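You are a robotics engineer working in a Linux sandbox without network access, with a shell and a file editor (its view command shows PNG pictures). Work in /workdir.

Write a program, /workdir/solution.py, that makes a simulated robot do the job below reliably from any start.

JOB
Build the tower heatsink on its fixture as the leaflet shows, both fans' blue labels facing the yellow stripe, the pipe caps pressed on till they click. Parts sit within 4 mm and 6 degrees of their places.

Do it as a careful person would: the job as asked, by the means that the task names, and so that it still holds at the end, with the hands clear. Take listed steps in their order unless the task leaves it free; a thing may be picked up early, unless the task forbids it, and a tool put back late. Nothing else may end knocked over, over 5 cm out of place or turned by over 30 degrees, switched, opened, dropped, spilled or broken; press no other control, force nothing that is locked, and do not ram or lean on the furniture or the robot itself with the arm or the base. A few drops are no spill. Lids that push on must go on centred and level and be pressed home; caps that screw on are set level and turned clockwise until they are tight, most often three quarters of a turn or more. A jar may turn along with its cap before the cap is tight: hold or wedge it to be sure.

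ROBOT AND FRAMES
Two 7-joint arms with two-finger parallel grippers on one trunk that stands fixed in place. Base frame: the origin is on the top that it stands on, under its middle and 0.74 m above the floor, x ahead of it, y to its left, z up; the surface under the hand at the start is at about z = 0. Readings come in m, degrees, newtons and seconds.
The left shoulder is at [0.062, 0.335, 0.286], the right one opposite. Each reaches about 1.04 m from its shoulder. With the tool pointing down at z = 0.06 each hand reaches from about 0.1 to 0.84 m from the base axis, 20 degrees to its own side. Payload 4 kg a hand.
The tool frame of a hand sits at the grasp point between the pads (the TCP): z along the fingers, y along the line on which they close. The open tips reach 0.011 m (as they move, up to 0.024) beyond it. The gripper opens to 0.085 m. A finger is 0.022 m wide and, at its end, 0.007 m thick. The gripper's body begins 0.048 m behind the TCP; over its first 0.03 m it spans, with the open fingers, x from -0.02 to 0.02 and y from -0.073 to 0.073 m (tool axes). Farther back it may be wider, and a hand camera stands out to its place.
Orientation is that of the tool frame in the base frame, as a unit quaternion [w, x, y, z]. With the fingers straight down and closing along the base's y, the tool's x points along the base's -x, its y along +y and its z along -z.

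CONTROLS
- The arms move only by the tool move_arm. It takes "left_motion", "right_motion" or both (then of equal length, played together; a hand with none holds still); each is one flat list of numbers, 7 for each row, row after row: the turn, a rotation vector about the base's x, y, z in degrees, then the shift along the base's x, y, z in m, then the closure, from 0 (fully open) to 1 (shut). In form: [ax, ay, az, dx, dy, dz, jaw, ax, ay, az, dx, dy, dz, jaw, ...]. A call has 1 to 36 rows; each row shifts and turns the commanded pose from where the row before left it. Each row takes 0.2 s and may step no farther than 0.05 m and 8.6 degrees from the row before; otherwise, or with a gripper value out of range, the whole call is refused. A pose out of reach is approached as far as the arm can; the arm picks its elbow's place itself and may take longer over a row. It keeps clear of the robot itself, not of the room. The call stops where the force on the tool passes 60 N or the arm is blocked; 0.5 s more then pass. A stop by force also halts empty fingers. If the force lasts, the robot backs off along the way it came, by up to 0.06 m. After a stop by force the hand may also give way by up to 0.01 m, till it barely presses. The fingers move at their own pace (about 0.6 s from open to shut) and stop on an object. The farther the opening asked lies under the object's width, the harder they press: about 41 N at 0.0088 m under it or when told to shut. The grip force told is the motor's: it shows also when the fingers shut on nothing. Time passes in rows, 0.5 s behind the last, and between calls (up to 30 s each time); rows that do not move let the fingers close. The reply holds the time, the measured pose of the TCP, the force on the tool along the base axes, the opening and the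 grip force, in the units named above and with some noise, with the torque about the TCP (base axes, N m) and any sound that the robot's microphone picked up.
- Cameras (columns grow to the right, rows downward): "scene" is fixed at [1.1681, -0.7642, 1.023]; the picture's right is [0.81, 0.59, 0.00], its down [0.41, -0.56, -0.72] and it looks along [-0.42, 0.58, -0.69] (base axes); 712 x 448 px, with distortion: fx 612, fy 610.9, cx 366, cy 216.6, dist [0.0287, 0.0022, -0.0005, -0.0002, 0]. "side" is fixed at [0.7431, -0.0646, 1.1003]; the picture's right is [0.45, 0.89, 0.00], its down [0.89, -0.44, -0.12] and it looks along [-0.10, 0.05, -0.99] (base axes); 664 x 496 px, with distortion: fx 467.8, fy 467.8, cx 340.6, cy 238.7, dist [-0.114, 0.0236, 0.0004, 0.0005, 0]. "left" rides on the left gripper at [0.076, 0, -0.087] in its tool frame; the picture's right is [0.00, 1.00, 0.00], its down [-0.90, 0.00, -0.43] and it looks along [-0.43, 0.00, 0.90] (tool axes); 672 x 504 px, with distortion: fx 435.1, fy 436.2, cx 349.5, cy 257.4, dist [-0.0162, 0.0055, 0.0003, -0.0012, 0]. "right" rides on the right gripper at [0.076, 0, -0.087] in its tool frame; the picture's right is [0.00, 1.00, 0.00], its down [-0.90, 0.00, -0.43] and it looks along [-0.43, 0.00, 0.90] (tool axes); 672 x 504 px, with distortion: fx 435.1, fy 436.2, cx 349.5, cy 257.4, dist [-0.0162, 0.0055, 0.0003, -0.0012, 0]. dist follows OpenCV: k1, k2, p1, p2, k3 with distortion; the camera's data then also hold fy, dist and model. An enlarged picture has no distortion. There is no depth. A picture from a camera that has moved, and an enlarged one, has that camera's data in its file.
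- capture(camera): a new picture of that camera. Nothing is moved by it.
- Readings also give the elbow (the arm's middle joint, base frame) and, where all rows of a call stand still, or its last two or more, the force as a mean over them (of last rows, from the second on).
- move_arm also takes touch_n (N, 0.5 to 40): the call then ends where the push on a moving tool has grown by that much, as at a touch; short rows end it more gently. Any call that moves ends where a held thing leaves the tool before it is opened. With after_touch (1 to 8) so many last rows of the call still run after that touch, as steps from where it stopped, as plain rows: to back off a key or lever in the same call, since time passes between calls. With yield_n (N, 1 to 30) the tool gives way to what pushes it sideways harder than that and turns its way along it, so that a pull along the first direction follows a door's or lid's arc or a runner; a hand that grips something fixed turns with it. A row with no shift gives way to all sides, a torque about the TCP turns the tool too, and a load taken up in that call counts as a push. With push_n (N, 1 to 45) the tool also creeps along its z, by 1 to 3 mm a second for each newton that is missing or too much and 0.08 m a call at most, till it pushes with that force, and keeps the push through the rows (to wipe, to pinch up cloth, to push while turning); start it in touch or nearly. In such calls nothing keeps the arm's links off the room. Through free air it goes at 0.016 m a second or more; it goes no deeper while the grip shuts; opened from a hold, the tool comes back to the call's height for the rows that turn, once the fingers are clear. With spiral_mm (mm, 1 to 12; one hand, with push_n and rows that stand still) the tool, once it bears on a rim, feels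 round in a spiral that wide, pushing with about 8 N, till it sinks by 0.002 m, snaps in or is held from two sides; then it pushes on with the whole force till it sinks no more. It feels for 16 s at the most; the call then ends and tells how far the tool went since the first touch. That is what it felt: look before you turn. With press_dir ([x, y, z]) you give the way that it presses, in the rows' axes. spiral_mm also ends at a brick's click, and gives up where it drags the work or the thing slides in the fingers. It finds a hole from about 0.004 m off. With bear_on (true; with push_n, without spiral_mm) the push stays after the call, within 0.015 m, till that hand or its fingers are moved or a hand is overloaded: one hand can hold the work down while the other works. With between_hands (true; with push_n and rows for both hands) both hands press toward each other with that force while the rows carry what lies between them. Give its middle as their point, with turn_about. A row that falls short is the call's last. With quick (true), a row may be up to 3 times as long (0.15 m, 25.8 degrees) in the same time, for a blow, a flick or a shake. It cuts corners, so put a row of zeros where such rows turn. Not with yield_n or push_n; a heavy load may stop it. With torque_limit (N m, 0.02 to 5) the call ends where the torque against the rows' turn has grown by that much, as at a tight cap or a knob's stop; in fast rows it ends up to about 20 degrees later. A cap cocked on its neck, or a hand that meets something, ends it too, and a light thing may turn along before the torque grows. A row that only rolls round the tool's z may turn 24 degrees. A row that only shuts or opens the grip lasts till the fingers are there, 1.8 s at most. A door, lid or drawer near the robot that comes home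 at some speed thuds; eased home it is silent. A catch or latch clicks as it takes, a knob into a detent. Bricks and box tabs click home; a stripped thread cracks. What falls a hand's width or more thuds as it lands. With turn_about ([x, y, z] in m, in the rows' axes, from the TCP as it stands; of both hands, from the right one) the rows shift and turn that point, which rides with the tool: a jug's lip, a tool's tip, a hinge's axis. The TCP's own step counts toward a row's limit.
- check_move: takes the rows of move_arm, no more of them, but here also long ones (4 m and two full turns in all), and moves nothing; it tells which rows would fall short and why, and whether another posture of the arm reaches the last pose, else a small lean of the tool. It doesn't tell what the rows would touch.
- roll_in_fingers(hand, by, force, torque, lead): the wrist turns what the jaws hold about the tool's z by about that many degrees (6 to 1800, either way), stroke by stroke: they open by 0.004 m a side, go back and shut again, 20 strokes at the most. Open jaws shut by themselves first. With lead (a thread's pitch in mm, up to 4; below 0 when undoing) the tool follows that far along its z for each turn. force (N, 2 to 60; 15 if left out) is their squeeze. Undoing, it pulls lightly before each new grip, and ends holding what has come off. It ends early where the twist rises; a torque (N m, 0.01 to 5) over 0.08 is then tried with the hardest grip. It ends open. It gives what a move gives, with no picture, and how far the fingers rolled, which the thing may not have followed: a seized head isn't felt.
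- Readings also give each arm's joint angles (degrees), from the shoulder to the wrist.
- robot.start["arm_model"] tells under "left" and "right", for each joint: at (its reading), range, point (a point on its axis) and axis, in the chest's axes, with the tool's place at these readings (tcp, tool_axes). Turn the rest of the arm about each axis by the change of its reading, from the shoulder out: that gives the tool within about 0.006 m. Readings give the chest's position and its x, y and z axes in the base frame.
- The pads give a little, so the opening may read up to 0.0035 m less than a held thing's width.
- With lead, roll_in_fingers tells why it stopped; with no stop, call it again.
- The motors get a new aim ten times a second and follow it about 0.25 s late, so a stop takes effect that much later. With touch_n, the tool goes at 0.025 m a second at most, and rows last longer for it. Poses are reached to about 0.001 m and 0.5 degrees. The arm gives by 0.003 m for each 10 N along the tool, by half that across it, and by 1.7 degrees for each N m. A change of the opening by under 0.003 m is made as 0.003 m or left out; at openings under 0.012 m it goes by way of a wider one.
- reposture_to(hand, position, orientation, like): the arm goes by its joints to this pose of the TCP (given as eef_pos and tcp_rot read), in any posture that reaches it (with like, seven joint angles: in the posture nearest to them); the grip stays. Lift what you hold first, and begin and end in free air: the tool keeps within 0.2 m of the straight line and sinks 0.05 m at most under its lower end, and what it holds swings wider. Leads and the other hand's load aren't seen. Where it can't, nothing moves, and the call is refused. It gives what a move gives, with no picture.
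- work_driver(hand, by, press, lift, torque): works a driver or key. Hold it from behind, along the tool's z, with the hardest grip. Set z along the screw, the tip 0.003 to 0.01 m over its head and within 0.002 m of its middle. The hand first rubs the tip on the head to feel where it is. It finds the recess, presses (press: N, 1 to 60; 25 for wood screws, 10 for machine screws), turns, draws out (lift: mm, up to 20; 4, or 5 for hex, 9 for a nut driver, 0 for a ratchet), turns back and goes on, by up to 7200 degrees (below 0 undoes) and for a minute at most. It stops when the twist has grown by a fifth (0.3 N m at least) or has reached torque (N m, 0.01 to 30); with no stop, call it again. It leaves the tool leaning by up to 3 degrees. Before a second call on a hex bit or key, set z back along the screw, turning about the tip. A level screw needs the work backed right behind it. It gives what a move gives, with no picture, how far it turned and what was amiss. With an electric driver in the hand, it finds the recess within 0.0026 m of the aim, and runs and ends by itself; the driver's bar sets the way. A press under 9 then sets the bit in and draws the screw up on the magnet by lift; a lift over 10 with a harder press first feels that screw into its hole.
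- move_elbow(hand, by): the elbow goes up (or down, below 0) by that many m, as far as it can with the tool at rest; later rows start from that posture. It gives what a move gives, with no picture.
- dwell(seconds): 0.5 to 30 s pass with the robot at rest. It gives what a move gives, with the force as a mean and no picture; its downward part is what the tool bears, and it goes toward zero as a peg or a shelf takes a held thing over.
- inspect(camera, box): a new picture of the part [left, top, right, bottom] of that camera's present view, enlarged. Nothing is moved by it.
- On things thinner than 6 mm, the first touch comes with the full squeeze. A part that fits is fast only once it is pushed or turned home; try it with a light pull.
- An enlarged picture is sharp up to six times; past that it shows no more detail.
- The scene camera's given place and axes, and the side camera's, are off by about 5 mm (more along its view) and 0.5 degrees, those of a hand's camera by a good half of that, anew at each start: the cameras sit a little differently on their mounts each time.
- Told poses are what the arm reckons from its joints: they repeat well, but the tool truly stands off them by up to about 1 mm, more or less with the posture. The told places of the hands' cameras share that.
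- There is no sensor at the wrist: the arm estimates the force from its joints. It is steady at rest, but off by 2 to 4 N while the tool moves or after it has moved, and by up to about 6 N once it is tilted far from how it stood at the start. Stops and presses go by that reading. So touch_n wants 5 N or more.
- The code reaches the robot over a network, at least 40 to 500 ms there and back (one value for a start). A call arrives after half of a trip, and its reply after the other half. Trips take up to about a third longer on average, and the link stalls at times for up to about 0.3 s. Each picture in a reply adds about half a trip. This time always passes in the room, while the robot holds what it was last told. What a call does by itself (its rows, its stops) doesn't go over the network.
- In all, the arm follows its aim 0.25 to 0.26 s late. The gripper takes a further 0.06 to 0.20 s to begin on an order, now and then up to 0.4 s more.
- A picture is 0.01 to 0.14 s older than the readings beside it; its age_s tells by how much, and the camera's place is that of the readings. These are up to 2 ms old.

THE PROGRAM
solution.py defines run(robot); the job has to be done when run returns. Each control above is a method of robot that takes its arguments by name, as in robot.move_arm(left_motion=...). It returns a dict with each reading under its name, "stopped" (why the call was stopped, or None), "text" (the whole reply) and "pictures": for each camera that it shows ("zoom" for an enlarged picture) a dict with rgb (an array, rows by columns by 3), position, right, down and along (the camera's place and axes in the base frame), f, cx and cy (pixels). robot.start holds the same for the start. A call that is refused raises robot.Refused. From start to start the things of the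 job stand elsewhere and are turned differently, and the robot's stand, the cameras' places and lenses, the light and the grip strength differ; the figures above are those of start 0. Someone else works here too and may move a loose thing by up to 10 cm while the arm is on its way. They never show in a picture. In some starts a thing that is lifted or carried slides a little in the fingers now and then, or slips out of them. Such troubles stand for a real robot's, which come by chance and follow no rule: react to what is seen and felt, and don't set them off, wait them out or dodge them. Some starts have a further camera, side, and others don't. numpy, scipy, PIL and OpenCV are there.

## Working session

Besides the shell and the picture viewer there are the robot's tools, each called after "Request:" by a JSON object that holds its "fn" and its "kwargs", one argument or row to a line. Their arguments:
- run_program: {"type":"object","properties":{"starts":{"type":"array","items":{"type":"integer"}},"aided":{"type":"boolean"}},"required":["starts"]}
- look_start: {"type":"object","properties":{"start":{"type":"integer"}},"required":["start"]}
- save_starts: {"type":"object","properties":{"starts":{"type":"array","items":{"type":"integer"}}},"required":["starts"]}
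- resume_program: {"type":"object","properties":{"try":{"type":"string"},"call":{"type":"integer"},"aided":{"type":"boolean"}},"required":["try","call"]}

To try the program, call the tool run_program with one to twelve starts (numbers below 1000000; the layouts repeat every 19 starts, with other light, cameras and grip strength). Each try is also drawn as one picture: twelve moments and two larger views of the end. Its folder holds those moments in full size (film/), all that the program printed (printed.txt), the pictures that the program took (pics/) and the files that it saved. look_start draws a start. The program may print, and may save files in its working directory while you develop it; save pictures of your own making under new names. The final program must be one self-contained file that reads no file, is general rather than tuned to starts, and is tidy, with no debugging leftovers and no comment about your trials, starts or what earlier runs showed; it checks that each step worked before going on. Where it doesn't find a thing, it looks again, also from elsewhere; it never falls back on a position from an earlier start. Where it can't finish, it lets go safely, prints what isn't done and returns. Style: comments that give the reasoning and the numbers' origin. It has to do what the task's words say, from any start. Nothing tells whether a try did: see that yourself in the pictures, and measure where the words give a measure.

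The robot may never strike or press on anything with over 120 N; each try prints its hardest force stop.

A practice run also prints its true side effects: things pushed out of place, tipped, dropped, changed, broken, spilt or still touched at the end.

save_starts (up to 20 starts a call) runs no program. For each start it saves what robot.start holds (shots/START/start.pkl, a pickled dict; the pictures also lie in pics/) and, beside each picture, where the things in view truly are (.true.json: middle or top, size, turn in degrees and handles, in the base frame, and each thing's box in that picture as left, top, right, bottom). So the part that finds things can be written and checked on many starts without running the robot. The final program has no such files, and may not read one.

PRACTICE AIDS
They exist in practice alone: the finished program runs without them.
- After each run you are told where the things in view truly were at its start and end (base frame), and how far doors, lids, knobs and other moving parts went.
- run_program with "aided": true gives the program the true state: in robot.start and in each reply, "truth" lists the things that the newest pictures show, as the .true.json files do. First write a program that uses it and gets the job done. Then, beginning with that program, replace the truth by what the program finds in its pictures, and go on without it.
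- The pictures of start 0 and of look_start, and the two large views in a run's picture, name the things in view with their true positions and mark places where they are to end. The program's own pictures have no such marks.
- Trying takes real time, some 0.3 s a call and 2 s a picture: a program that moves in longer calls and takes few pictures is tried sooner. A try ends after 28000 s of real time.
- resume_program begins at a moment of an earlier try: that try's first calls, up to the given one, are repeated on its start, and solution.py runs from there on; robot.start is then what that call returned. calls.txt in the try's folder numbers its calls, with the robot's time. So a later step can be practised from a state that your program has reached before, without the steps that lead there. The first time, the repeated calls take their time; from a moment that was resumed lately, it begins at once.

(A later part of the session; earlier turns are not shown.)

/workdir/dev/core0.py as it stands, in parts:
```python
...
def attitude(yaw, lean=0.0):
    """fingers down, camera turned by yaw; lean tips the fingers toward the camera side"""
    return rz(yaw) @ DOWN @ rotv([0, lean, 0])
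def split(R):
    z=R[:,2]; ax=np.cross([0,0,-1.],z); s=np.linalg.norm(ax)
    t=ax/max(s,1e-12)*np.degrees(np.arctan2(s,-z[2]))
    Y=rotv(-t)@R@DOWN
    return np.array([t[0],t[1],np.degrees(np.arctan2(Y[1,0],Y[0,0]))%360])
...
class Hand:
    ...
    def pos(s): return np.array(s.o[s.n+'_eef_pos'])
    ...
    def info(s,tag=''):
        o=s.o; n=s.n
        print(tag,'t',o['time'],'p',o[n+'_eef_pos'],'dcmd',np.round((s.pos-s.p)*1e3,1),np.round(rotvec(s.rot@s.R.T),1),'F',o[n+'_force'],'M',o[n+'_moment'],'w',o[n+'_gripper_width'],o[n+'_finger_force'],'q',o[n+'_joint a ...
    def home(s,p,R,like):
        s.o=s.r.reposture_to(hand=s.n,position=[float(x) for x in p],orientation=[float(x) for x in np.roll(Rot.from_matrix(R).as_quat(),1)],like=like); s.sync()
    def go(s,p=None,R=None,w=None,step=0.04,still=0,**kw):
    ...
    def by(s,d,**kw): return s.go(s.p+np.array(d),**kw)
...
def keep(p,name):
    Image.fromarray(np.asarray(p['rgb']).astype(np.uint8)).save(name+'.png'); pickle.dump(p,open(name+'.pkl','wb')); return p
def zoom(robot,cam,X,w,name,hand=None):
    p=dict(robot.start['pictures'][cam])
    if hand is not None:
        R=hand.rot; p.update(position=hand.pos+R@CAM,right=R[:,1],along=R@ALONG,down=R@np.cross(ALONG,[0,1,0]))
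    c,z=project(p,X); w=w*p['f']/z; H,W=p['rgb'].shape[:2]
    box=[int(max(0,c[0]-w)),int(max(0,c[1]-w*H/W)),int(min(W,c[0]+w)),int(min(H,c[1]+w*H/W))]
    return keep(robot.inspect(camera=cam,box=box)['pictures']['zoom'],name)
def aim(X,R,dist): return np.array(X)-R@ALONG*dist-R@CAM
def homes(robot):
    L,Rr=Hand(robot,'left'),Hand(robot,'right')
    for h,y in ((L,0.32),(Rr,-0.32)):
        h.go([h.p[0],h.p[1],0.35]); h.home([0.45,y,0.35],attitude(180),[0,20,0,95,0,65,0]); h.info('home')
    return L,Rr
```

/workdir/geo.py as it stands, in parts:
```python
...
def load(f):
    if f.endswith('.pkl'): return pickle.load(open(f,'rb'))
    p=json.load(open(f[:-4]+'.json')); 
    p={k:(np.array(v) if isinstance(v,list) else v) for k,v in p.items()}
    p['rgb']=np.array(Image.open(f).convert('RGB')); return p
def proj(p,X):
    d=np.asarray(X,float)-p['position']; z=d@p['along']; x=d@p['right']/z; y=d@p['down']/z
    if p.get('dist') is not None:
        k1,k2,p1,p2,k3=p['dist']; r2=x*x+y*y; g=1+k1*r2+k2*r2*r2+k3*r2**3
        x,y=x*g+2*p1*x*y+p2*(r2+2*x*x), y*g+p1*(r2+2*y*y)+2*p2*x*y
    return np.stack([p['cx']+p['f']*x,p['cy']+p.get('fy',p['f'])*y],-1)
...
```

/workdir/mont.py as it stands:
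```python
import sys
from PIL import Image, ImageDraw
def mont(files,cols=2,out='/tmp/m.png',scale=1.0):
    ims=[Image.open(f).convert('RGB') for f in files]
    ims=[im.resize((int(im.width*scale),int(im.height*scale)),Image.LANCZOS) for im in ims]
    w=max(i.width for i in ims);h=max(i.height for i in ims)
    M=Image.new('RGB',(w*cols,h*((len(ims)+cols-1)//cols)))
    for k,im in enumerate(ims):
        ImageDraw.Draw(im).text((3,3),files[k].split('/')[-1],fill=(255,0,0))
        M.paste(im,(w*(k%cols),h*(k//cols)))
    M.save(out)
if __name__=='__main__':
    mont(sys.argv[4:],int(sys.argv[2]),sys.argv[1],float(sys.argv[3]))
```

Request:
{"fn": "run_program", "kwargs": {
  "starts": [16]
}}

```text
start 16: the program ran to its end; ended at 106 s after 48 calls; force stops 0; side effects: none; picture: runs/006_start16/film.png
truly, at the start (base frame, m): base block middle [0.585, -0.245, 0.018], turned 90.0 degrees; spring bracket middle [0.51, -0.245, 0.021], turned 90.0 degrees; fan cradle middle [0.395, -0.24, 0.021], turned 90.0 degrees; tower fan middle [0.57, 0.3, 0.046], turned 90.0 degrees; tower fan middle [0.485, 0.3, 0.046], turned 90.0 degrees; fin pack middle [0.581, 0.14, 0.013], turned 90.0 degrees; fin pack middle [0.507, 0.14, 0.013], turned 90.0 degrees; fin pack middle [0.433, 0.14, 0.013], turned 90.0 degrees; fin pack middle [0.359, 0.14, 0.013], turned 90.0 degrees; fin pack middle [0.385, 0.3, 0.013], turned 90.0 degrees; top cover middle [0.41, -0.4, 0.015], turned 90.0 degrees; short heat pipe middle [0.52, -0.46, 0.082], turned 90.0 degrees; short heat pipe middle [0.52, -0.42, 0.082], turned 90.0 degrees; short heat pipe middle [0.52, -0.38, 0.082], turned 90.0 degrees; short heat pipe middle [0.52, -0.34, 0.082], turned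 90.0 degrees; pipe cap middle [0.585, -0.46, 0.017], turned 90.0 degrees
truly, at the end (base frame, m): base block middle [0.585, -0.245, 0.018], turned 90.0 degrees; spring bracket middle [0.51, -0.245, 0.021], turned 90.0 degrees; fan cradle middle [0.395, -0.24, 0.021], turned 90.0 degrees; tower fan middle [0.57, 0.3, 0.046], turned 90.0 degrees; tower fan middle [0.485, 0.3, 0.046], turned 90.0 degrees; fin pack middle [0.581, 0.14, 0.013], turned 90.0 degrees; fin pack middle [0.507, 0.14, 0.013], turned 90.0 degrees; fin pack middle [0.433, 0.14, 0.013], turned 90.0 degrees; fin pack middle [0.359, 0.14, 0.013], turned 90.0 degrees; fin pack middle [0.385, 0.3, 0.013], turned 90.0 degrees; top cover middle [0.41, -0.4, 0.015], turned 90.0 degrees; short heat pipe middle [0.52, -0.46, 0.082], turned 90.0 degrees; short heat pipe middle [0.52, -0.42, 0.082], turned 90.0 degrees; short heat pipe middle [0.52, -0.38, 0.082], turned 90.0 degrees; short heat pipe middle [0.52, -0.34, 0.082], turned 90.0 degrees; pipe cap middle [0.585, -0.46, 0.017], turned 90.0 degrees
00.9, 36.8, 40.4, 40.2] None []
v8 t 53.8 p [0.5, -0.0408, 0.1134] dcmd [ 0.  -0.8 -0.2] [-0.1  0.2 -0.3] F [3.2, -1.1, 0.9] M [0.09, 0.33, 0.13] w 0.0851 0.1 q [7.5, 50.2, -48.1, 84.1, 39.5, 63.9, 26.6] None []
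v9 t 56.2 p [0.4998, 0.0018, 0.2035] dcmd [-0.2 -1.2 -0.3] [-0.1  0.2 -0.2] F [1.0, 0.0, 0.7] M [-0.01, -0.02, -0.05] w 0.0851 0.0 q [12.6, 47.0, -51.2, 71.0, 35.6, 77.9, 28.3] None []
v0 t 65.7 p [0.4696, -0.0507, 0.2404] dcmd [-1.  -0.7  1.4] [ 0.1 -0.2  0. ] F [1.1, 0.6, -0.5] M [-0.14, 0.09, 0.0] w 0.0851 0.1 q [49.6, 27.3, -6.3, 89.4, 30.0, 52.4, -71.1] None []
v1 t 68.7 p [0.4689, -0.0501, 0.1096] dcmd [-0.6 -0.1  0.6] [ 0.2 -0.1  0.2] F [0.6, 1.6, 0.8] M [-0.31, 0.13, -0.03] w 0.0851 0.0 q [54.2, 37.6, 0.5, 99.3, 37.7, 33.7, -84.0] None []
v2 t 71.4 p [0.5088, -0.0499, 0.1151] dcmd [-1.2  0.1  1.5] [ 0.1 -0.  -0.2] F [0.6, -1.7, 0.3] M [0.1, 0.09, -0.1] w 0.0851 0.2 q [29.9, 49.5, -21.1, 69.6, 17.8, 64.1, -51.7] None []
v3 t 75.6 p [0.4993, -0.0596, 0.1142] dcmd [-0.7  0.4  0.6] [-0.2 -0.1 -0.1] F [2.2, -0.3, 0.0] M [-0.02, 0.38, -0.03] w 0.0851 0.1 q [22.3, 54.1, -41.3, 69.9, 35.1, 68.0, 26.0] None []
v4 t 78.2 p [0.4996, -0.0192, 0.111] dcmd [-0.4  0.3  2. ] [-0.2 -0.1 -0.1] F [0.6, -1.9, 0.3] M [0.2, 0.08, -0.01] w 0.0851 0.1 q [-4.5, 52.7, -54.6, 94.0, 32.1, 37.8, 35.5] None []
v5 t 80.7 p [0.4995, 0.0157, 0.1131] dcmd [-0.5 -0.1  1. ] [-0.2 -0.1 -0.1] F [-0.9, -1.1, 2.2] M [0.38, -0.25, 0.16] w 0.0851 0.1 q [-25.3, 65.3, -66.9, 104.3, 31.8, 24.7, 50.1] None []
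v6 t 87.9 p [0.4996, -0.0838, 0.1126] dcmd [0. 0. 0.] [0. 0. 0.] F [2.0, 2.0, -0.8] M [-0.26, 0.25, 0.04] w 0.0851 0.0 q [51.8, 65.8, 4.8, 35.3, 10.7, 96.6, -95.1] None ['left hand out of reach, approached as far as the arm can: row 27 (row 27: the arm would meet the other arm; short by 0.004 m and 6.0 degrees)']
v7 t 93.2 p [0.4999, -0.0827, 0.1116] dcmd [0. 0. 0.] [0. 0. 0.] F [1.0, 0.6, 0.2] M [-0.19, 0.09, 0.01] w 0.0851 0.1 q [67.4, 80.3, 93.0, 37.0, -65.1, 110.3, -81.3] None ['left hand out of reach, approached as far as the arm can: row 2 (row 2: the arm would meet the other arm; short by 0.0 m and 3.0 degrees)']
v8 t 96.8 p [0.4998, -0.0406, 0.1135] dcmd [-0.2 -0.6 -0.1] [0.2 0.1 0. ] F [0.4, -1.0, 0.5] M [0.0, 0.03, 0.05] w 0.0851 0.0 q [73.4, 72.5, 89.8, 75.4, -72.8, 94.2, -87.4] None []
v9 t 99.4 p [0.5, 0.0025, 0.2042] dcmd [ 0.  -0.5  0.4] [ 0.2 -0.  -0.2] F [-0.1, -0.9, -0.1] M [0.02, -0.07, -0.05] w 0.0851 0.1 q [71.7, 64.6, 94.8, 74.7, -66.1, 100.8, -83.6] None []
```

```bash
cd /workdir/runs/006_start16; python3 ../../mont.py /tmp/m0.png 4 0.55 cal_right?.png cal_left[04].png
```

```text
(no output)
```

View /tmp/m0.png

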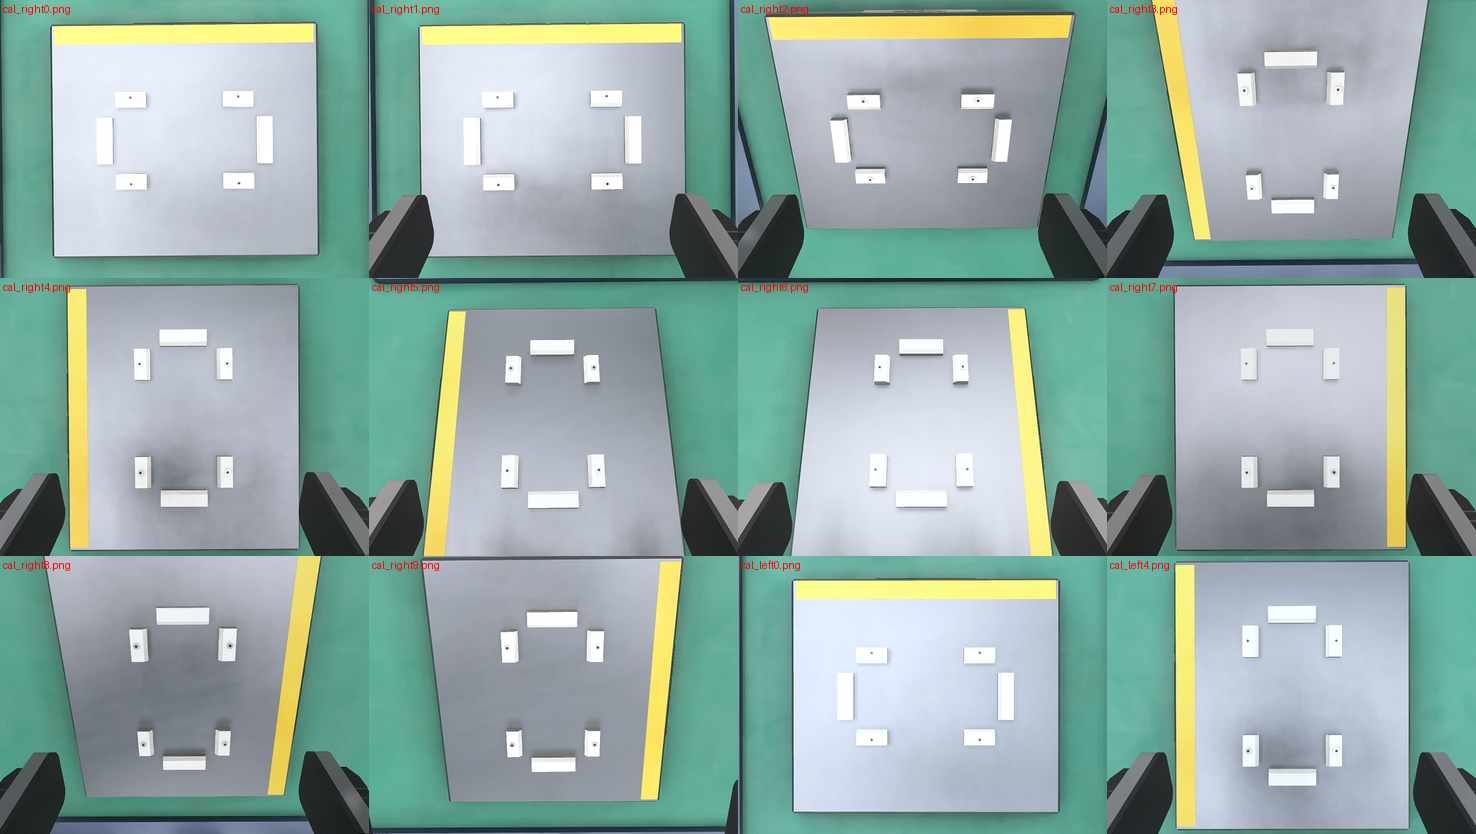

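```bash
cd /workdir/runs/006_start16; cat > /tmp/cal.py <<'EOF'
import sys; sys.path.insert(0,'/workdir')
from geo import *
from scipy.optimize import least_squares
from scipy.spatial.transform import Rotation as Rot
def dots(p):
    g=p['rgb'].astype(float).mean(2); out=[]
    for sx,sy in [(-1,-1),(-1,1),(1,-1),(1,1)]:
        X=np.array([0.5+sx*0.026,-0.05+sy*0.0325,0.022]); uv=proj(p,X); s=p['f']/((X-p['position'])@p['along'])
        r=0.0009*s
        L=ndi.gaussian_laplace(g,r*0.75)
        w=int(0.0045*s); u,v=np.round(uv).astype(int)
        mx=ndi.grey_closing(g,size=int(r*3)|1)-g
        sub=(ndi.gaussian_filter(mx,r*.5))[v-w:v+w+1,u-w:u+w+1]; i,j=np.unravel_index(sub.argmax(),sub.shape)
        c=np.array([u-w+j,v-w+i],float)
        yy,xx=np.mgrid[:g.shape[0],:g.shape[1]]
        for _ in range(3):
            m=np.hypot(xx-c[0],yy-c[1])<r*1.7
            lo=g[m].min(); hi=np.median(g[(np.hypot(xx-c[0],yy-c[1])<r*2.2)&~m]); W=np.clip(lo+0.7*(hi-lo)-g,0,None)*m
            c=np.array([(W*xx).sum(),(W*yy).sum()])/W.sum()
        out.append(c)
    return np.array(out)
def corr(p,d):
    q=dict(p); M=np.stack([p['right'],p['down'],p['along']],1); q['position']=p['position']+M@d[:3]*1e-3
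    M=M@Rot.from_rotvec(d[3:6],degrees=True).as_matrix(); q['right'],q['down'],q['along']=M.T; return q
for h in ['right','left']:
    P=[load(f'cal_{h}{i}.pkl') for i in range(10)]; D=[dots(p) for p in P]
    def res(v,idx):
        R=Rot.from_euler('z',v[9],degrees=True).as_matrix()
        X=np.array([[sx*v[10],sy*v[11],0] for sx,sy in [(-1,-1),(-1,1),(1,-1),(1,1)]])*1e-3@R.T+v[6:9]*1e-3
        return np.concatenate([((proj(corr(P[i],v),X)-D[i])*((X[0]-P[i]['position'])@P[i]['along'])/P[i]['f']*1e3).ravel() for i in idx])
    for idx in [range(10),[0,1,3,5,6,8],[0,3,4,7,8]]:
        s=least_squares(res,[0,0,0,0,0,0,500,-50,22,0,26,32.5],args=(idx,))
        print(h,np.round(s.x,2),'rms',np.sqrt(np.mean(s.fun**2)).round(3))
        if len(idx)==10: print(np.round(s.fun.reshape(-1,8),2))
    pickle.dump(s.x,open(f'/tmp/cal16_{h}.pkl','wb'))
EOF
python3 /tmp/cal.py; head -14 printed.txt
```

```text
right [ 1.410e+00 -6.000e-02  2.550e+00 -8.000e-02 -1.700e-01  7.600e-01
  5.002e+02 -5.065e+01  2.493e+01 -4.900e-01  2.535e+01  3.158e+01] rms 0.121
[[ 0.   -0.05 -0.06 -0.07 -0.05 -0.07 -0.04 -0.08]
 [-0.29  0.16 -0.34  0.14 -0.25  0.19 -0.38  0.16]
 [ 0.07 -0.18  0.16 -0.12  0.17 -0.04  0.17 -0.03]
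 [ 0.1  -0.11  0.02 -0.06  0.03  0.03  0.01  0.04]
 [ 0.03 -0.16  0.07 -0.21  0.04 -0.09  0.09 -0.14]
 [-0.    0.03 -0.02  0.04  0.    0.08 -0.    0.08]
 [ 0.06  0.03  0.08  0.03  0.12  0.07  0.17 -0.01]
 [-0.14 -0.1  -0.16 -0.11 -0.16 -0.13 -0.16 -0.1 ]
 [ 0.09  0.08  0.1   0.11  0.1   0.07  0.14  0.12]
 [ 0.03  0.07  0.06  0.07  0.01  0.06  0.07  0.12]]
right [ 1.3600e+00  2.2000e-01  2.3100e+00 -2.0000e-02 -1.6000e-01  8.6000e-01
  5.0018e+02 -5.0700e+01  2.4960e+01 -5.8000e-01  2.5360e+01  3.1600e+01] rms 0.107
right [ 1.5800e+00 -2.3000e-01  3.0200e+00 -9.0000e-02 -2.1000e-01  3.1000e-01
  5.0023e+02 -5.0610e+01  2.4550e+01 -5.0000e-02  2.5330e+01  3.1570e+01] rms 0.064
left [ 3.1000e-01  2.5000e-01  4.3000e+00  9.0000e-02 -2.5000e-01  4.0000e-01
  5.0159e+02 -5.0450e+01  2.4940e+01 -3.4000e-01  2.5350e+01  3.1560e+01] rms 0.14
[[ 0.06 -0.12 -0.05 -0.15  0.05 -0.16 -0.1  -0.2 ]
 [ 0.19 -0.11  0.13 -0.14  0.19 -0.08  0.11 -0.14]
 [ 0.1  -0.04  0.2   0.02  0.17  0.06  0.21  0.06]
 [-0.01 -0.06 -0.02 -0.04 -0.02 -0.   -0.08  0.09]
 [-0.1   0.27 -0.12  0.29 -0.16  0.26 -0.18  0.29]
 [ 0.15  0.1   0.08  0.01  0.17  0.05  0.11 -0.09]
 [ 0.04  0.06 -0.01  0.1   0.06  0.11  0.03  0.06]
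 [-0.   -0.21  0.03 -0.05 -0.1  -0.17 -0.06 -0.05]
 [-0.23 -0.15 -0.27 -0.18 -0.19 -0.17 -0.25 -0.23]
 [-0.03  0.17 -0.02  0.21 -0.04  0.14 -0.01  0.22]]
left [ 2.7000e-01  4.2000e-01  4.8100e+00  1.6000e-01 -2.4000e-01  8.0000e-01
  5.0167e+02 -5.0450e+01  2.5070e+01 -7.2000e-01  2.5260e+01  3.1440e+01] rms 0.101
left [-1.5000e-01  8.2000e-01  3.7300e+00  2.2000e-01 -1.5000e-01  1.7000e-01
  5.0162e+02 -5.0570e+01  2.5500e+01 -1.1000e-01  2.5340e+01  3.1550e+01] rms 0.07
home t 9.6 p [0.4502, 0.3197, 0.3495] dcmd [0. 0. 0.] [0. 0. 0.] F [1.2, -1.4, 0.8] M [0.09, 0.01, -0.05] w 0.0851 0.0 q [1.5, 10.9, 0.3, 86.4, -0.1, 82.9, -1.3] None []
home t 20.1 p [0.4498, -0.3199, 0.3502] dcmd [0. 0. 0.] [0. 0. 0.] F [0.8, -0.4, 1.9] M [-0.04, 0.07, -0.08] w 0.0851 0.1 q [1.5, 10.7, 0.3, 86.6, -0.1, 82.8, -1.1] None []
v0 t 23.4 p [0.4709, -0.0517, 0.2386] dcmd [ 0.3 -1.7 -0.4] [ 0.  -0.2 -0.2] F [4.3, -0.3, -0.9] M [-0.08, 0.57, 0.21] w 0.0851 0.0 q [39.5, 18.1, -6.8, 104.3, 29.5, 43.4, -65.0] None []
v1 t 26.9 p [0.4696, -0.0498, 0.11] dcmd [0.1 0.2 1. ] [ 0.  -0.2 -0.2] F [3.1, 0.6, 3.3] M [-0.15, 0.48, 0.21] w 0.0851 0.1 q [48.2, 30.6, 4.4, 114.4, 43.5, 22.4, -83.9] None []
v2 t 30.3 p [0.5103, -0.0502, 0.1133] dcmd [ 0.3 -0.2 -0.3] [0.  0.1 0. ] F [1.9, -0.6, -0.7] M [-0.01, 0.18, 0.05] w 0.0851 0.1 q [17.0, 43.7, -25.7, 84.0, 20.8, 57.2, -47.9] None []
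v3 t 34.5 p [0.4995, -0.0601, 0.1131] dcmd [-0.5 -0.1 -0.5] [ 0.   0.2 -0.4] F [0.3, -0.7, 0.5] M [0.04, 0.02, -0.01] w 0.0851 0.1 q [30.2, 39.2, -1.9, 87.9, 1.5, 53.0, -123.0] None []
v4 t 37.3 p [0.5007, -0.0193, 0.1086] dcmd [ 0.7  0.2 -0.4] [-0.1  0.1  0.1] F [0.0, -1.9, 0.4] M [0.21, -0.04, 0.15] w 0.0851 0.0 q [48.3, 54.5, 7.7, 62.3, 11.9, 81.1, -136.6] None []
v5 t 39.8 p [0.4999, 0.0162, 0.1114] dcmd [-0.1  0.4 -0.7] [ 0.  -0.  -0.3] F [1.8, -2.3, 1.6] M [0.46, 0.06, -0.3] w 0.0851 0.1 q [54.5, 75.6, 13.5, 25.5, 17.2, 113.3, -135.3] None []
v6 t 48.6 p [0.5006, -0.1176, 0.1118] dcmd [ 0.6 -1.8 -0.3] [-0.1 -0.   0.1] F [0.1, -0.6, 0.3] M [-0.16, -0.04, 0.35] w 0.0851 0.0 q [-40.5, 70.1, -73.5, 105.9, 35.8, 35.1, 55.7] None []
v7 t 51.1 p [0.5002, -0.0816, 0.1088] dcmd [ 0.2 -1.1 -0.2] [-0.   0.1  0.1] F [1.3, -2.0, 1.9] M [0.14, -0.04, 0.41] w 0.0851 0.2 q [-20.9, 54.3, -62.2, 100.9, 36.8, 40.4, 40.2] None []
v8 t 53.8 p [0.5, -0.0408, 0.1134] dcmd [ 0.  -0.8 -0.2] [-0.1  0.2 -0.3] F [3.2, -1.1, 0.9] M [0.09, 0.33, 0.13] w 0.0851 0.1 q [7.5, 50.2, -48.1, 84.1, 39.5, 63.9, 26.6] None []
v9 t 56.2 p [0.4998, 0.0018, 0.2035] dcmd [-0.2 -1.2 -0.3] [-0.1  0.2 -0.2] F [1.0, 0.0, 0.7] M [-0.01, -0.02, -0.05] w 0.0851 0.0 q [12.6, 47.0, -51.2, 71.0, 35.6, 77.9, 28.3] None []
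v0 t 65.7 p [0.4696, -0.0507, 0.2404] dcmd [-1.  -0.7  1.4] [ 0.1 -0.2  0. ] F [1.1, 0.6, -0.5] M [-0.14, 0.09, 0.0] w 0.0851 0.1 q [49.6, 27.3, -6.3, 89.4, 30.0, 52.4, -71.1] None []
v1 t 68.7 p [0.4689, -0.0501, 0.1096] dcmd [-0.6 -0.1  0.6] [ 0.2 -0.1  0.2] F [0.6, 1.6, 0.8] M [-0.31, 0.13, -0.03] w 0.0851 0.0 q [54.2, 37.6, 0.5, 99.3, 37.7, 33.7, -84.0] None []
```

```bash
cd /workdir/dev; cat core0.py > ../solution.py; cat >> ../solution.py <<'EOF'
def tr(o,names):
    t=o.get('truth'); t=t['things'] if isinstance(t,dict) else t
    print('   ',[(x['name'],x['centre'],x['yaw'],x['tilt']) for x in t if x['name'] in names])
def run(robot):
    L,R=homes(robot)
    F=np.array([0.5002,-0.0506,0.0]); A=attitude(270)
    R.home([0.585,-0.245,0.3],A,[0,30,0,90,0,60,85])
    R.go([0.585,-0.245,0.08],A,w=0.055); R.go([0.585,-0.245,0.036]); R.info('at base')
    R.go(w=0.025); R.info('shut')
    R.by([0,0,0.04]); R.info('lift'); zoom(robot,'right',[0.585,-0.245,0.07],0.08,'base_held',R)
    R.go(F+[0,0,0.076]); R.info('over'); R.go(F+[0,0,0.06]); R.info('over')
    R.go(F+[0,0,0.04],step=0.002,touch_n=6); R.info('touch')
    R.go(still=2); R.info('rest')
    R.go(w=0.05); R.info('open'); R.go(F+[0,0,0.2]); tr(R.o,['base block'])
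    zoom(robot,'right',F+[0,0,0.04],0.07,'base_set',R); zoom(robot,'scene',F+[0,0,0.04],0.07,'s_base_set')
    L.home([0.40,0.14,0.16],attitude(130,-25),[20,40,0,90,0,60,0]); L.info('L')
    for k in range(4):
        P=np.array([0.52,-0.34-0.04*k,0]); H=F+[0,-0.033+0.022*k,0]
        R.go(P+[0,0,0.21],w=0.025); R.go(P+[0,0,0.146]); R.info('at pipe'); R.go(w=0); R.info('shut')
        R.go(P+[0,0,0.20],step=0.02); R.info('lift')
        R.go(P+[0,0,0.33]); R.go(H+[0,0,0.33]); R.go(H+[0,0,0.19]); R.info('over')
        if k<2:
            zoom(robot,'left',H+[0,0,0.05],0.03,f'l_pipe{k}',L); zoom(robot,'right',H+[0,0,0.05],0.03,f'r_pipe{k}',R); zoom(robot,'scene',H+[0,0,0.05],0.03,f's_pipe{k}')
            keep(robot.capture(camera='right')['pictures']['right'],f'rfull{k}')
        R.go(H+[0,0,0.15],step=0.002,touch_n=6); R.info('touch')
        R.go(still=2); R.info('rest')
        if R.pos[2]>0.17:
            R.go(still=2,push_n=8,spiral_mm=3); R.info('spiral')
        R.go(w=0.02); R.info('open'); R.go(H+[0,0,0.25]); tr(robot.capture(camera='scene'),['base block','short heat pipe'])
    zoom(robot,'scene',F+[0,0,0.1],0.15,'s_end')
EOF
```

```text
(no output)
```

Request:
{"fn": "run_program", "kwargs": {
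  "starts": [16],
  "aided": true
}}

```text
start 16: the program crashed; ended at 62 s after 27 calls; force stops 0; side effects: tw pipe4 is still touched; picture: runs/007_start16/film.png
truly, at the start (base frame, m): base block middle [0.585, -0.245, 0.018], turned 90.0 degrees; spring bracket middle [0.51, -0.245, 0.021], turned 90.0 degrees; fan cradle middle [0.395, -0.24, 0.021], turned 90.0 degrees; tower fan middle [0.57, 0.3, 0.046], turned 90.0 degrees; tower fan middle [0.485, 0.3, 0.046], turned 90.0 degrees; fin pack middle [0.581, 0.14, 0.013], turned 90.0 degrees; fin pack middle [0.507, 0.14, 0.013], turned 90.0 degrees; fin pack middle [0.433, 0.14, 0.013], turned 90.0 degrees; fin pack middle [0.359, 0.14, 0.013], turned 90.0 degrees; fin pack middle [0.385, 0.3, 0.013], turned 90.0 degrees; top cover middle [0.41, -0.4, 0.015], turned 90.0 degrees; short heat pipe middle [0.52, -0.46, 0.082], turned 90.0 degrees; short heat pipe middle [0.52, -0.42, 0.082], turned 90.0 degrees; short heat pipe middle [0.52, -0.38, 0.082], turned 90.0 degrees; short heat pipe middle [0.52, -0.34, 0.082], turned 90.0 degrees; pipe cap middle [0.585, -0.46, 0.017], turned 90.0 degrees
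truly, at the end (base frame, m): base block middle [0.5, -0.05, 0.03], turned 90.0 degrees; spring bracket middle [0.51, -0.245, 0.021], turned 90.0 degrees; fan cradle middle [0.395, -0.24, 0.021], turned 90.0 degrees; tower fan middle [0.57, 0.3, 0.046], turned 90.0 degrees; tower fan middle [0.485, 0.3, 0.046], turned 90.0 degrees; fin pack middle [0.581, 0.14, 0.013], turned 90.0 degrees; fin pack middle [0.507, 0.14, 0.013], turned 90.0 degrees; fin pack middle [0.433, 0.14, 0.013], turned 90.0 degrees; fin pack middle [0.359, 0.14, 0.013], turned 90.0 degrees; fin pack middle [0.385, 0.3, 0.013], turned 90.0 degrees; top cover middle [0.41, -0.4, 0.015], turned 90.0 degrees; short heat pipe middle [0.52, -0.46, 0.082], turned 90.0 degrees; short heat pipe middle [0.52, -0.42, 0.082], turned 90.0 degrees; short heat pipe middle [0.52, -0.38, 0.082], turned 90.0 degrees; short heat pipe middle [0.499, -0.084, 0.126], turned 90.0 degrees; pipe cap middle [0.585, -0.46, 0.017], turned 90.0 degrees
by as much as was asked; the commanded pose now lies on the row's line, as far along as the tool got ["stopped in row 9 (right hand): the force on the tool changed by as much as was asked; the commanded pose now lies on the row's line, as far along as the tool got"]
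rest t 40.6 p [0.4998, -0.0504, 0.0483] dcmd [0.1 0.  0.1] [ 0.1 -0.1 -0. ] F [0.3, -0.4, -0.6] M [0.06, -0.07, 0.26] w 0.038 43.7 q [39.3, 45.6, 11.8, 90.2, -12.0, 45.4, 67.5] None []
open t 41.9 p [0.4999, -0.0504, 0.0485] dcmd [0.2 0.  0.3] [ 0.1 -0.1 -0. ] F [-1.0, 0.1, 0.5] M [-0.04, -0.27, 0.28] w 0.0505 0.0 q [39.3, 45.6, 11.8, 90.2, -12.0, 45.4, 67.5] None []
    [('base block', [0.5, -0.05, 0.03], 90.0, 0)]
L t 47.7 p [0.4002, 0.1396, 0.1601] dcmd [0. 0. 0.] [0. 0. 0.] F [2.5, 0.9, 0.9] M [-0.27, 0.26, 0.09] w 0.0851 0.0 q [31.9, 37.6, -3.8, 87.2, 8.5, 79.7, 11.4] None []
at pipe t 51.7 p [0.52, -0.3404, 0.1455] dcmd [ 0.  -0.4 -0.5] [-0.   0.  -0.2] F [1.7, 0.6, 0.5] M [-0.19, 0.19, 0.15] w 0.0251 0.0 q [9.9, 30.8, 17.0, 98.0, -11.0, 52.9, 101.5] None []
shut t 53.2 p [0.5197, -0.3403, 0.1452] dcmd [-0.3 -0.3 -0.8] [0. 0. 0.] F [2.0, 0.9, 1.1] M [-0.19, 0.18, 0.15] w 0.008 44.1 q [9.9, 30.8, 17.0, 98.1, -11.0, 52.8, 101.5] None []
lift t 54.8 p [0.5202, -0.3404, 0.1996] dcmd [ 0.2 -0.4 -0.4] [0. 0. 0.] F [1.8, -0.4, -0.7] M [0.02, 0.28, 0.11] w 0.008 43.5 q [10.3, 26.6, 17.4, 93.5, -8.9, 61.3, 99.7] None []
over t 61.1 p [0.4994, -0.0846, 0.1899] dcmd [-0.8 -1.  -0.1] [ 0.2 -0.  -0. ] F [1.4, -1.1, 1.3] M [0.03, 0.19, 0.19] w 0.008 43.7 q [35.9, 32.1, 11.2, 85.4, -6.8, 63.2, 66.7] None []
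Traceback (most recent call last):
  File "solution.py", line 88, in run
    zoom(robot,'left',H+[0,0,0.05],0.03,f'l_pipe{k}',L); zoom(robot,'right',H+[0,0,0.05],0.03,f'r_pipe{k}',R); zoom(robot,'scene',H+[0,0,0.05],0.03,f's_pipe{k}')
    ~~~~^^^^^^^^^^^^^^^^^^^^^^^^^^^^^^^^^^^^^^^^^^^^^^^
  File "solution.py", line 59, in zoom
    return keep(robot.inspect(camera=cam,box=box)['pictures']['zoom'],name)
                ~~~~~~~~~~~~~^^^^^^^^^^^^^^^^^^^^
Refused: 4901599 is not a number from 0 to 504
```

```bash
cd /workdir; python3 - <<'EOF'
s=open('solution.py').read()
s=s.replace("L.home([0.40,0.14,0.16],attitude(130,-25),[20,40,0,90,0,60,0]); L.info('L')","B=attitude(235,-35); L.home(aim(F+[0,0,0.04],B,0.32),B,[20,40,0,60,0,90,-40]); L.info('L')")
s=s.replace("""[l for l in o['text'].split('\\n') if not""","""[l[:150] for l in o['text'].split('\\n') if not""").replace("o[n+'_joint angles'],o['stopped'],","o[n+'_joint angles'],")
open('solution.py','w').write(s)
s=open('dev/core0.py').read()
s=s.replace("""[l for l in o['text'].split('\\n') if not""","""[l[:150] for l in o['text'].split('\\n') if not""").replace("o[n+'_joint angles'],o['stopped'],","o[n+'_joint angles'],")
open('dev/core0.py','w').write(s)
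EOF
```

```text
(no output)
```

Request:
{"fn": "run_program", "kwargs": {
  "starts": [16],
  "aided": true
}}

```text
start 16: the program ran to its end; ended at 211 s after 80 calls; force stops 0; side effects: none; picture: runs/008_start16/film.png
truly, at the start (base frame, m): base block middle [0.585, -0.245, 0.018], turned 90.0 degrees; spring bracket middle [0.51, -0.245, 0.021], turned 90.0 degrees; fan cradle middle [0.395, -0.24, 0.021], turned 90.0 degrees; tower fan middle [0.57, 0.3, 0.046], turned 90.0 degrees; tower fan middle [0.485, 0.3, 0.046], turned 90.0 degrees; fin pack middle [0.581, 0.14, 0.013], turned 90.0 degrees; fin pack middle [0.507, 0.14, 0.013], turned 90.0 degrees; fin pack middle [0.433, 0.14, 0.013], turned 90.0 degrees; fin pack middle [0.359, 0.14, 0.013], turned 90.0 degrees; fin pack middle [0.385, 0.3, 0.013], turned 90.0 degrees; top cover middle [0.41, -0.4, 0.015], turned 90.0 degrees; short heat pipe middle [0.52, -0.46, 0.082], turned 90.0 degrees; short heat pipe middle [0.52, -0.42, 0.082], turned 90.0 degrees; short heat pipe middle [0.52, -0.38, 0.082], turned 90.0 degrees; short heat pipe middle [0.52, -0.34, 0.082], turned 90.0 degrees; pipe cap middle [0.585, -0.46, 0.017], turned 90.0 degrees
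truly, at the end (base frame, m): base block middle [0.5, -0.05, 0.03], turned 90.0 degrees; spring bracket middle [0.51, -0.245, 0.021], turned 90.0 degrees; fan cradle middle [0.395, -0.24, 0.021], turned 90.0 degrees; tower fan middle [0.57, 0.3, 0.046], turned 90.0 degrees; tower fan middle [0.485, 0.3, 0.046], turned 90.0 degrees; fin pack middle [0.581, 0.14, 0.013], turned 90.0 degrees; fin pack middle [0.507, 0.14, 0.013], turned 90.0 degrees; fin pack middle [0.433, 0.14, 0.013], turned 90.0 degrees; fin pack middle [0.359, 0.14, 0.013], turned 90.0 degrees; fin pack middle [0.385, 0.3, 0.013], turned 90.0 degrees; top cover middle [0.41, -0.4, 0.015], turned 90.0 degrees; short heat pipe middle [0.418, -0.018, 0.025], turned 87.0 degrees; short heat pipe middle [0.5, -0.039, 0.098], turned 101.0 degrees; short heat pipe middle [0.5, -0.061, 0.098], turned 101.0 degrees; short heat pipe middle [0.5, -0.083, 0.098], turned 93.0 degrees; pipe cap middle [0.585, -0.46, 0.017], turned 90.0 degrees
 [-0.0039, -0.0001, -0.0204]', 'stopped in row 3 (right hand): it sank and bears again, or is held from two sides; the commanded pose is now the measured one']
open t 164.9 p [0.4969, -0.0391, 0.1614] dcmd [-0.1  0.  -0.2] [0. 0. 0.] F [1.5, -2.5, 2.2] M [0.27, 0.21, 0.16] w 0.0198 0.1 q [35.5, 35.8, 2.8, 83.9, -1.2, 59.3, 57.4] []
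    [('base block', [0.5, -0.05, 0.03], 90.0, 0), ('short heat pipe', [0.52, -0.46, 0.082], 90.0, 0), ('short heat pipe', [0.499, -0.039, 0.098], 101.0, 0), ('short heat pipe', [0.5, -0.061, 0.098], 101.0, 0), ('short heat pipe', [0.5, -0.083, 0.098], 93.0, 0)]
at pipe t 172.1 p [0.5207, -0.4596, 0.1459] dcmd [ 0.7  0.4 -0.1] [0. 0. 0.] F [0.3, 0.1, 1.9] M [-0.12, 0.07, 0.04] w 0.0255 0.1 q [-10.9, 31.7, 7.9, 95.3, -5.7, 52.4, 111.1] []
shut t 173.7 p [0.5194, -0.4599, 0.146] dcmd [-0.6  0.1  0. ] [ 0.   0.3 -0.1] F [-0.2, -0.5, 1.6] M [-0.01, 0.34, 0.06] w 0.008 44.0 q [-10.8, 31.7, 8.0, 95.2, -5.6, 52.7, 111.0] []
lift t 175.3 p [0.5197, -0.4598, 0.2008] dcmd [-0.3  0.2  0.8] [0. 0. 0.] F [0.1, -1.1, 1.8] M [0.16, -0.14, 0.01] w 0.008 44.4 q [-10.9, 27.5, 7.9, 90.9, -4.6, 60.8, 110.2] []
over t 183.9 p [0.4994, -0.0164, 0.1912] dcmd [-0.8  1.2  1.2] [ 0.1 -0.2  0. ] F [1.4, -0.6, 0.5] M [0.13, 0.09, 0.02] w 0.008 43.7 q [35.8, 35.8, 0.0, 77.9, 0.8, 65.2, 54.0] []
touch t 186.4 p [0.4998, -0.0167, 0.1819] dcmd [0. 0. 0.] [0. 0. 0.] F [3.6, 0.3, -0.2] M [-0.03, 0.67, 0.16] w 0.008 43.5 q [35.7, 36.3, -0.1, 78.8, 0.9, 63.8, 54.0] ["stopped in row 8 (right hand): the force on the tool changed by as much as was asked; the commanded pose now lies on the row's line, as far along as t"]
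rest t 188.0 p [0.4998, -0.0166, 0.1819] dcmd [0.  0.1 0. ] [-0.1  0.1 -0. ] F [3.5, 0.3, -0.1] M [-0.05, 0.67, 0.16] w 0.008 44.1 q [35.7, 36.4, -0.1, 78.7, 0.9, 63.9, 54.0] []
spiral t 205.6 p [0.5009, -0.0193, 0.1815] dcmd [0. 0. 0.] [0. 0. 0.] F [1.7, 1.7, 7.7] M [-0.09, 0.56, 0.16] w 0.008 44.4 q [34.3, 36.3, -1.6, 79.1, 1.5, 63.5, 53.1] ['the right tool went since the first touch: [0.0009, -0.0029, -0.0007]']
open t 207.5 p [0.5005, -0.0189, 0.1814] dcmd [-0.4  0.4 -0.1] [-0.2  0.  -0. ] F [2.8, -0.4, -0.1] M [-0.08, 0.4, 0.11] w 0.0205 0.0 q [34.4, 36.3, -1.6, 79.0, 1.5, 63.5, 53.1] []
    [('base block', [0.5, -0.05, 0.03], 90.0, 0), ('short heat pipe', [0.418, -0.018, 0.025], 87.0, 108), ('short heat pipe', [0.5, -0.039, 0.098], 101.0, 0), ('short heat pipe', [0.5, -0.061, 0.098], 101.0, 0), ('short heat pipe', [0.5, -0.083, 0.098], 93.0, 0)]
```

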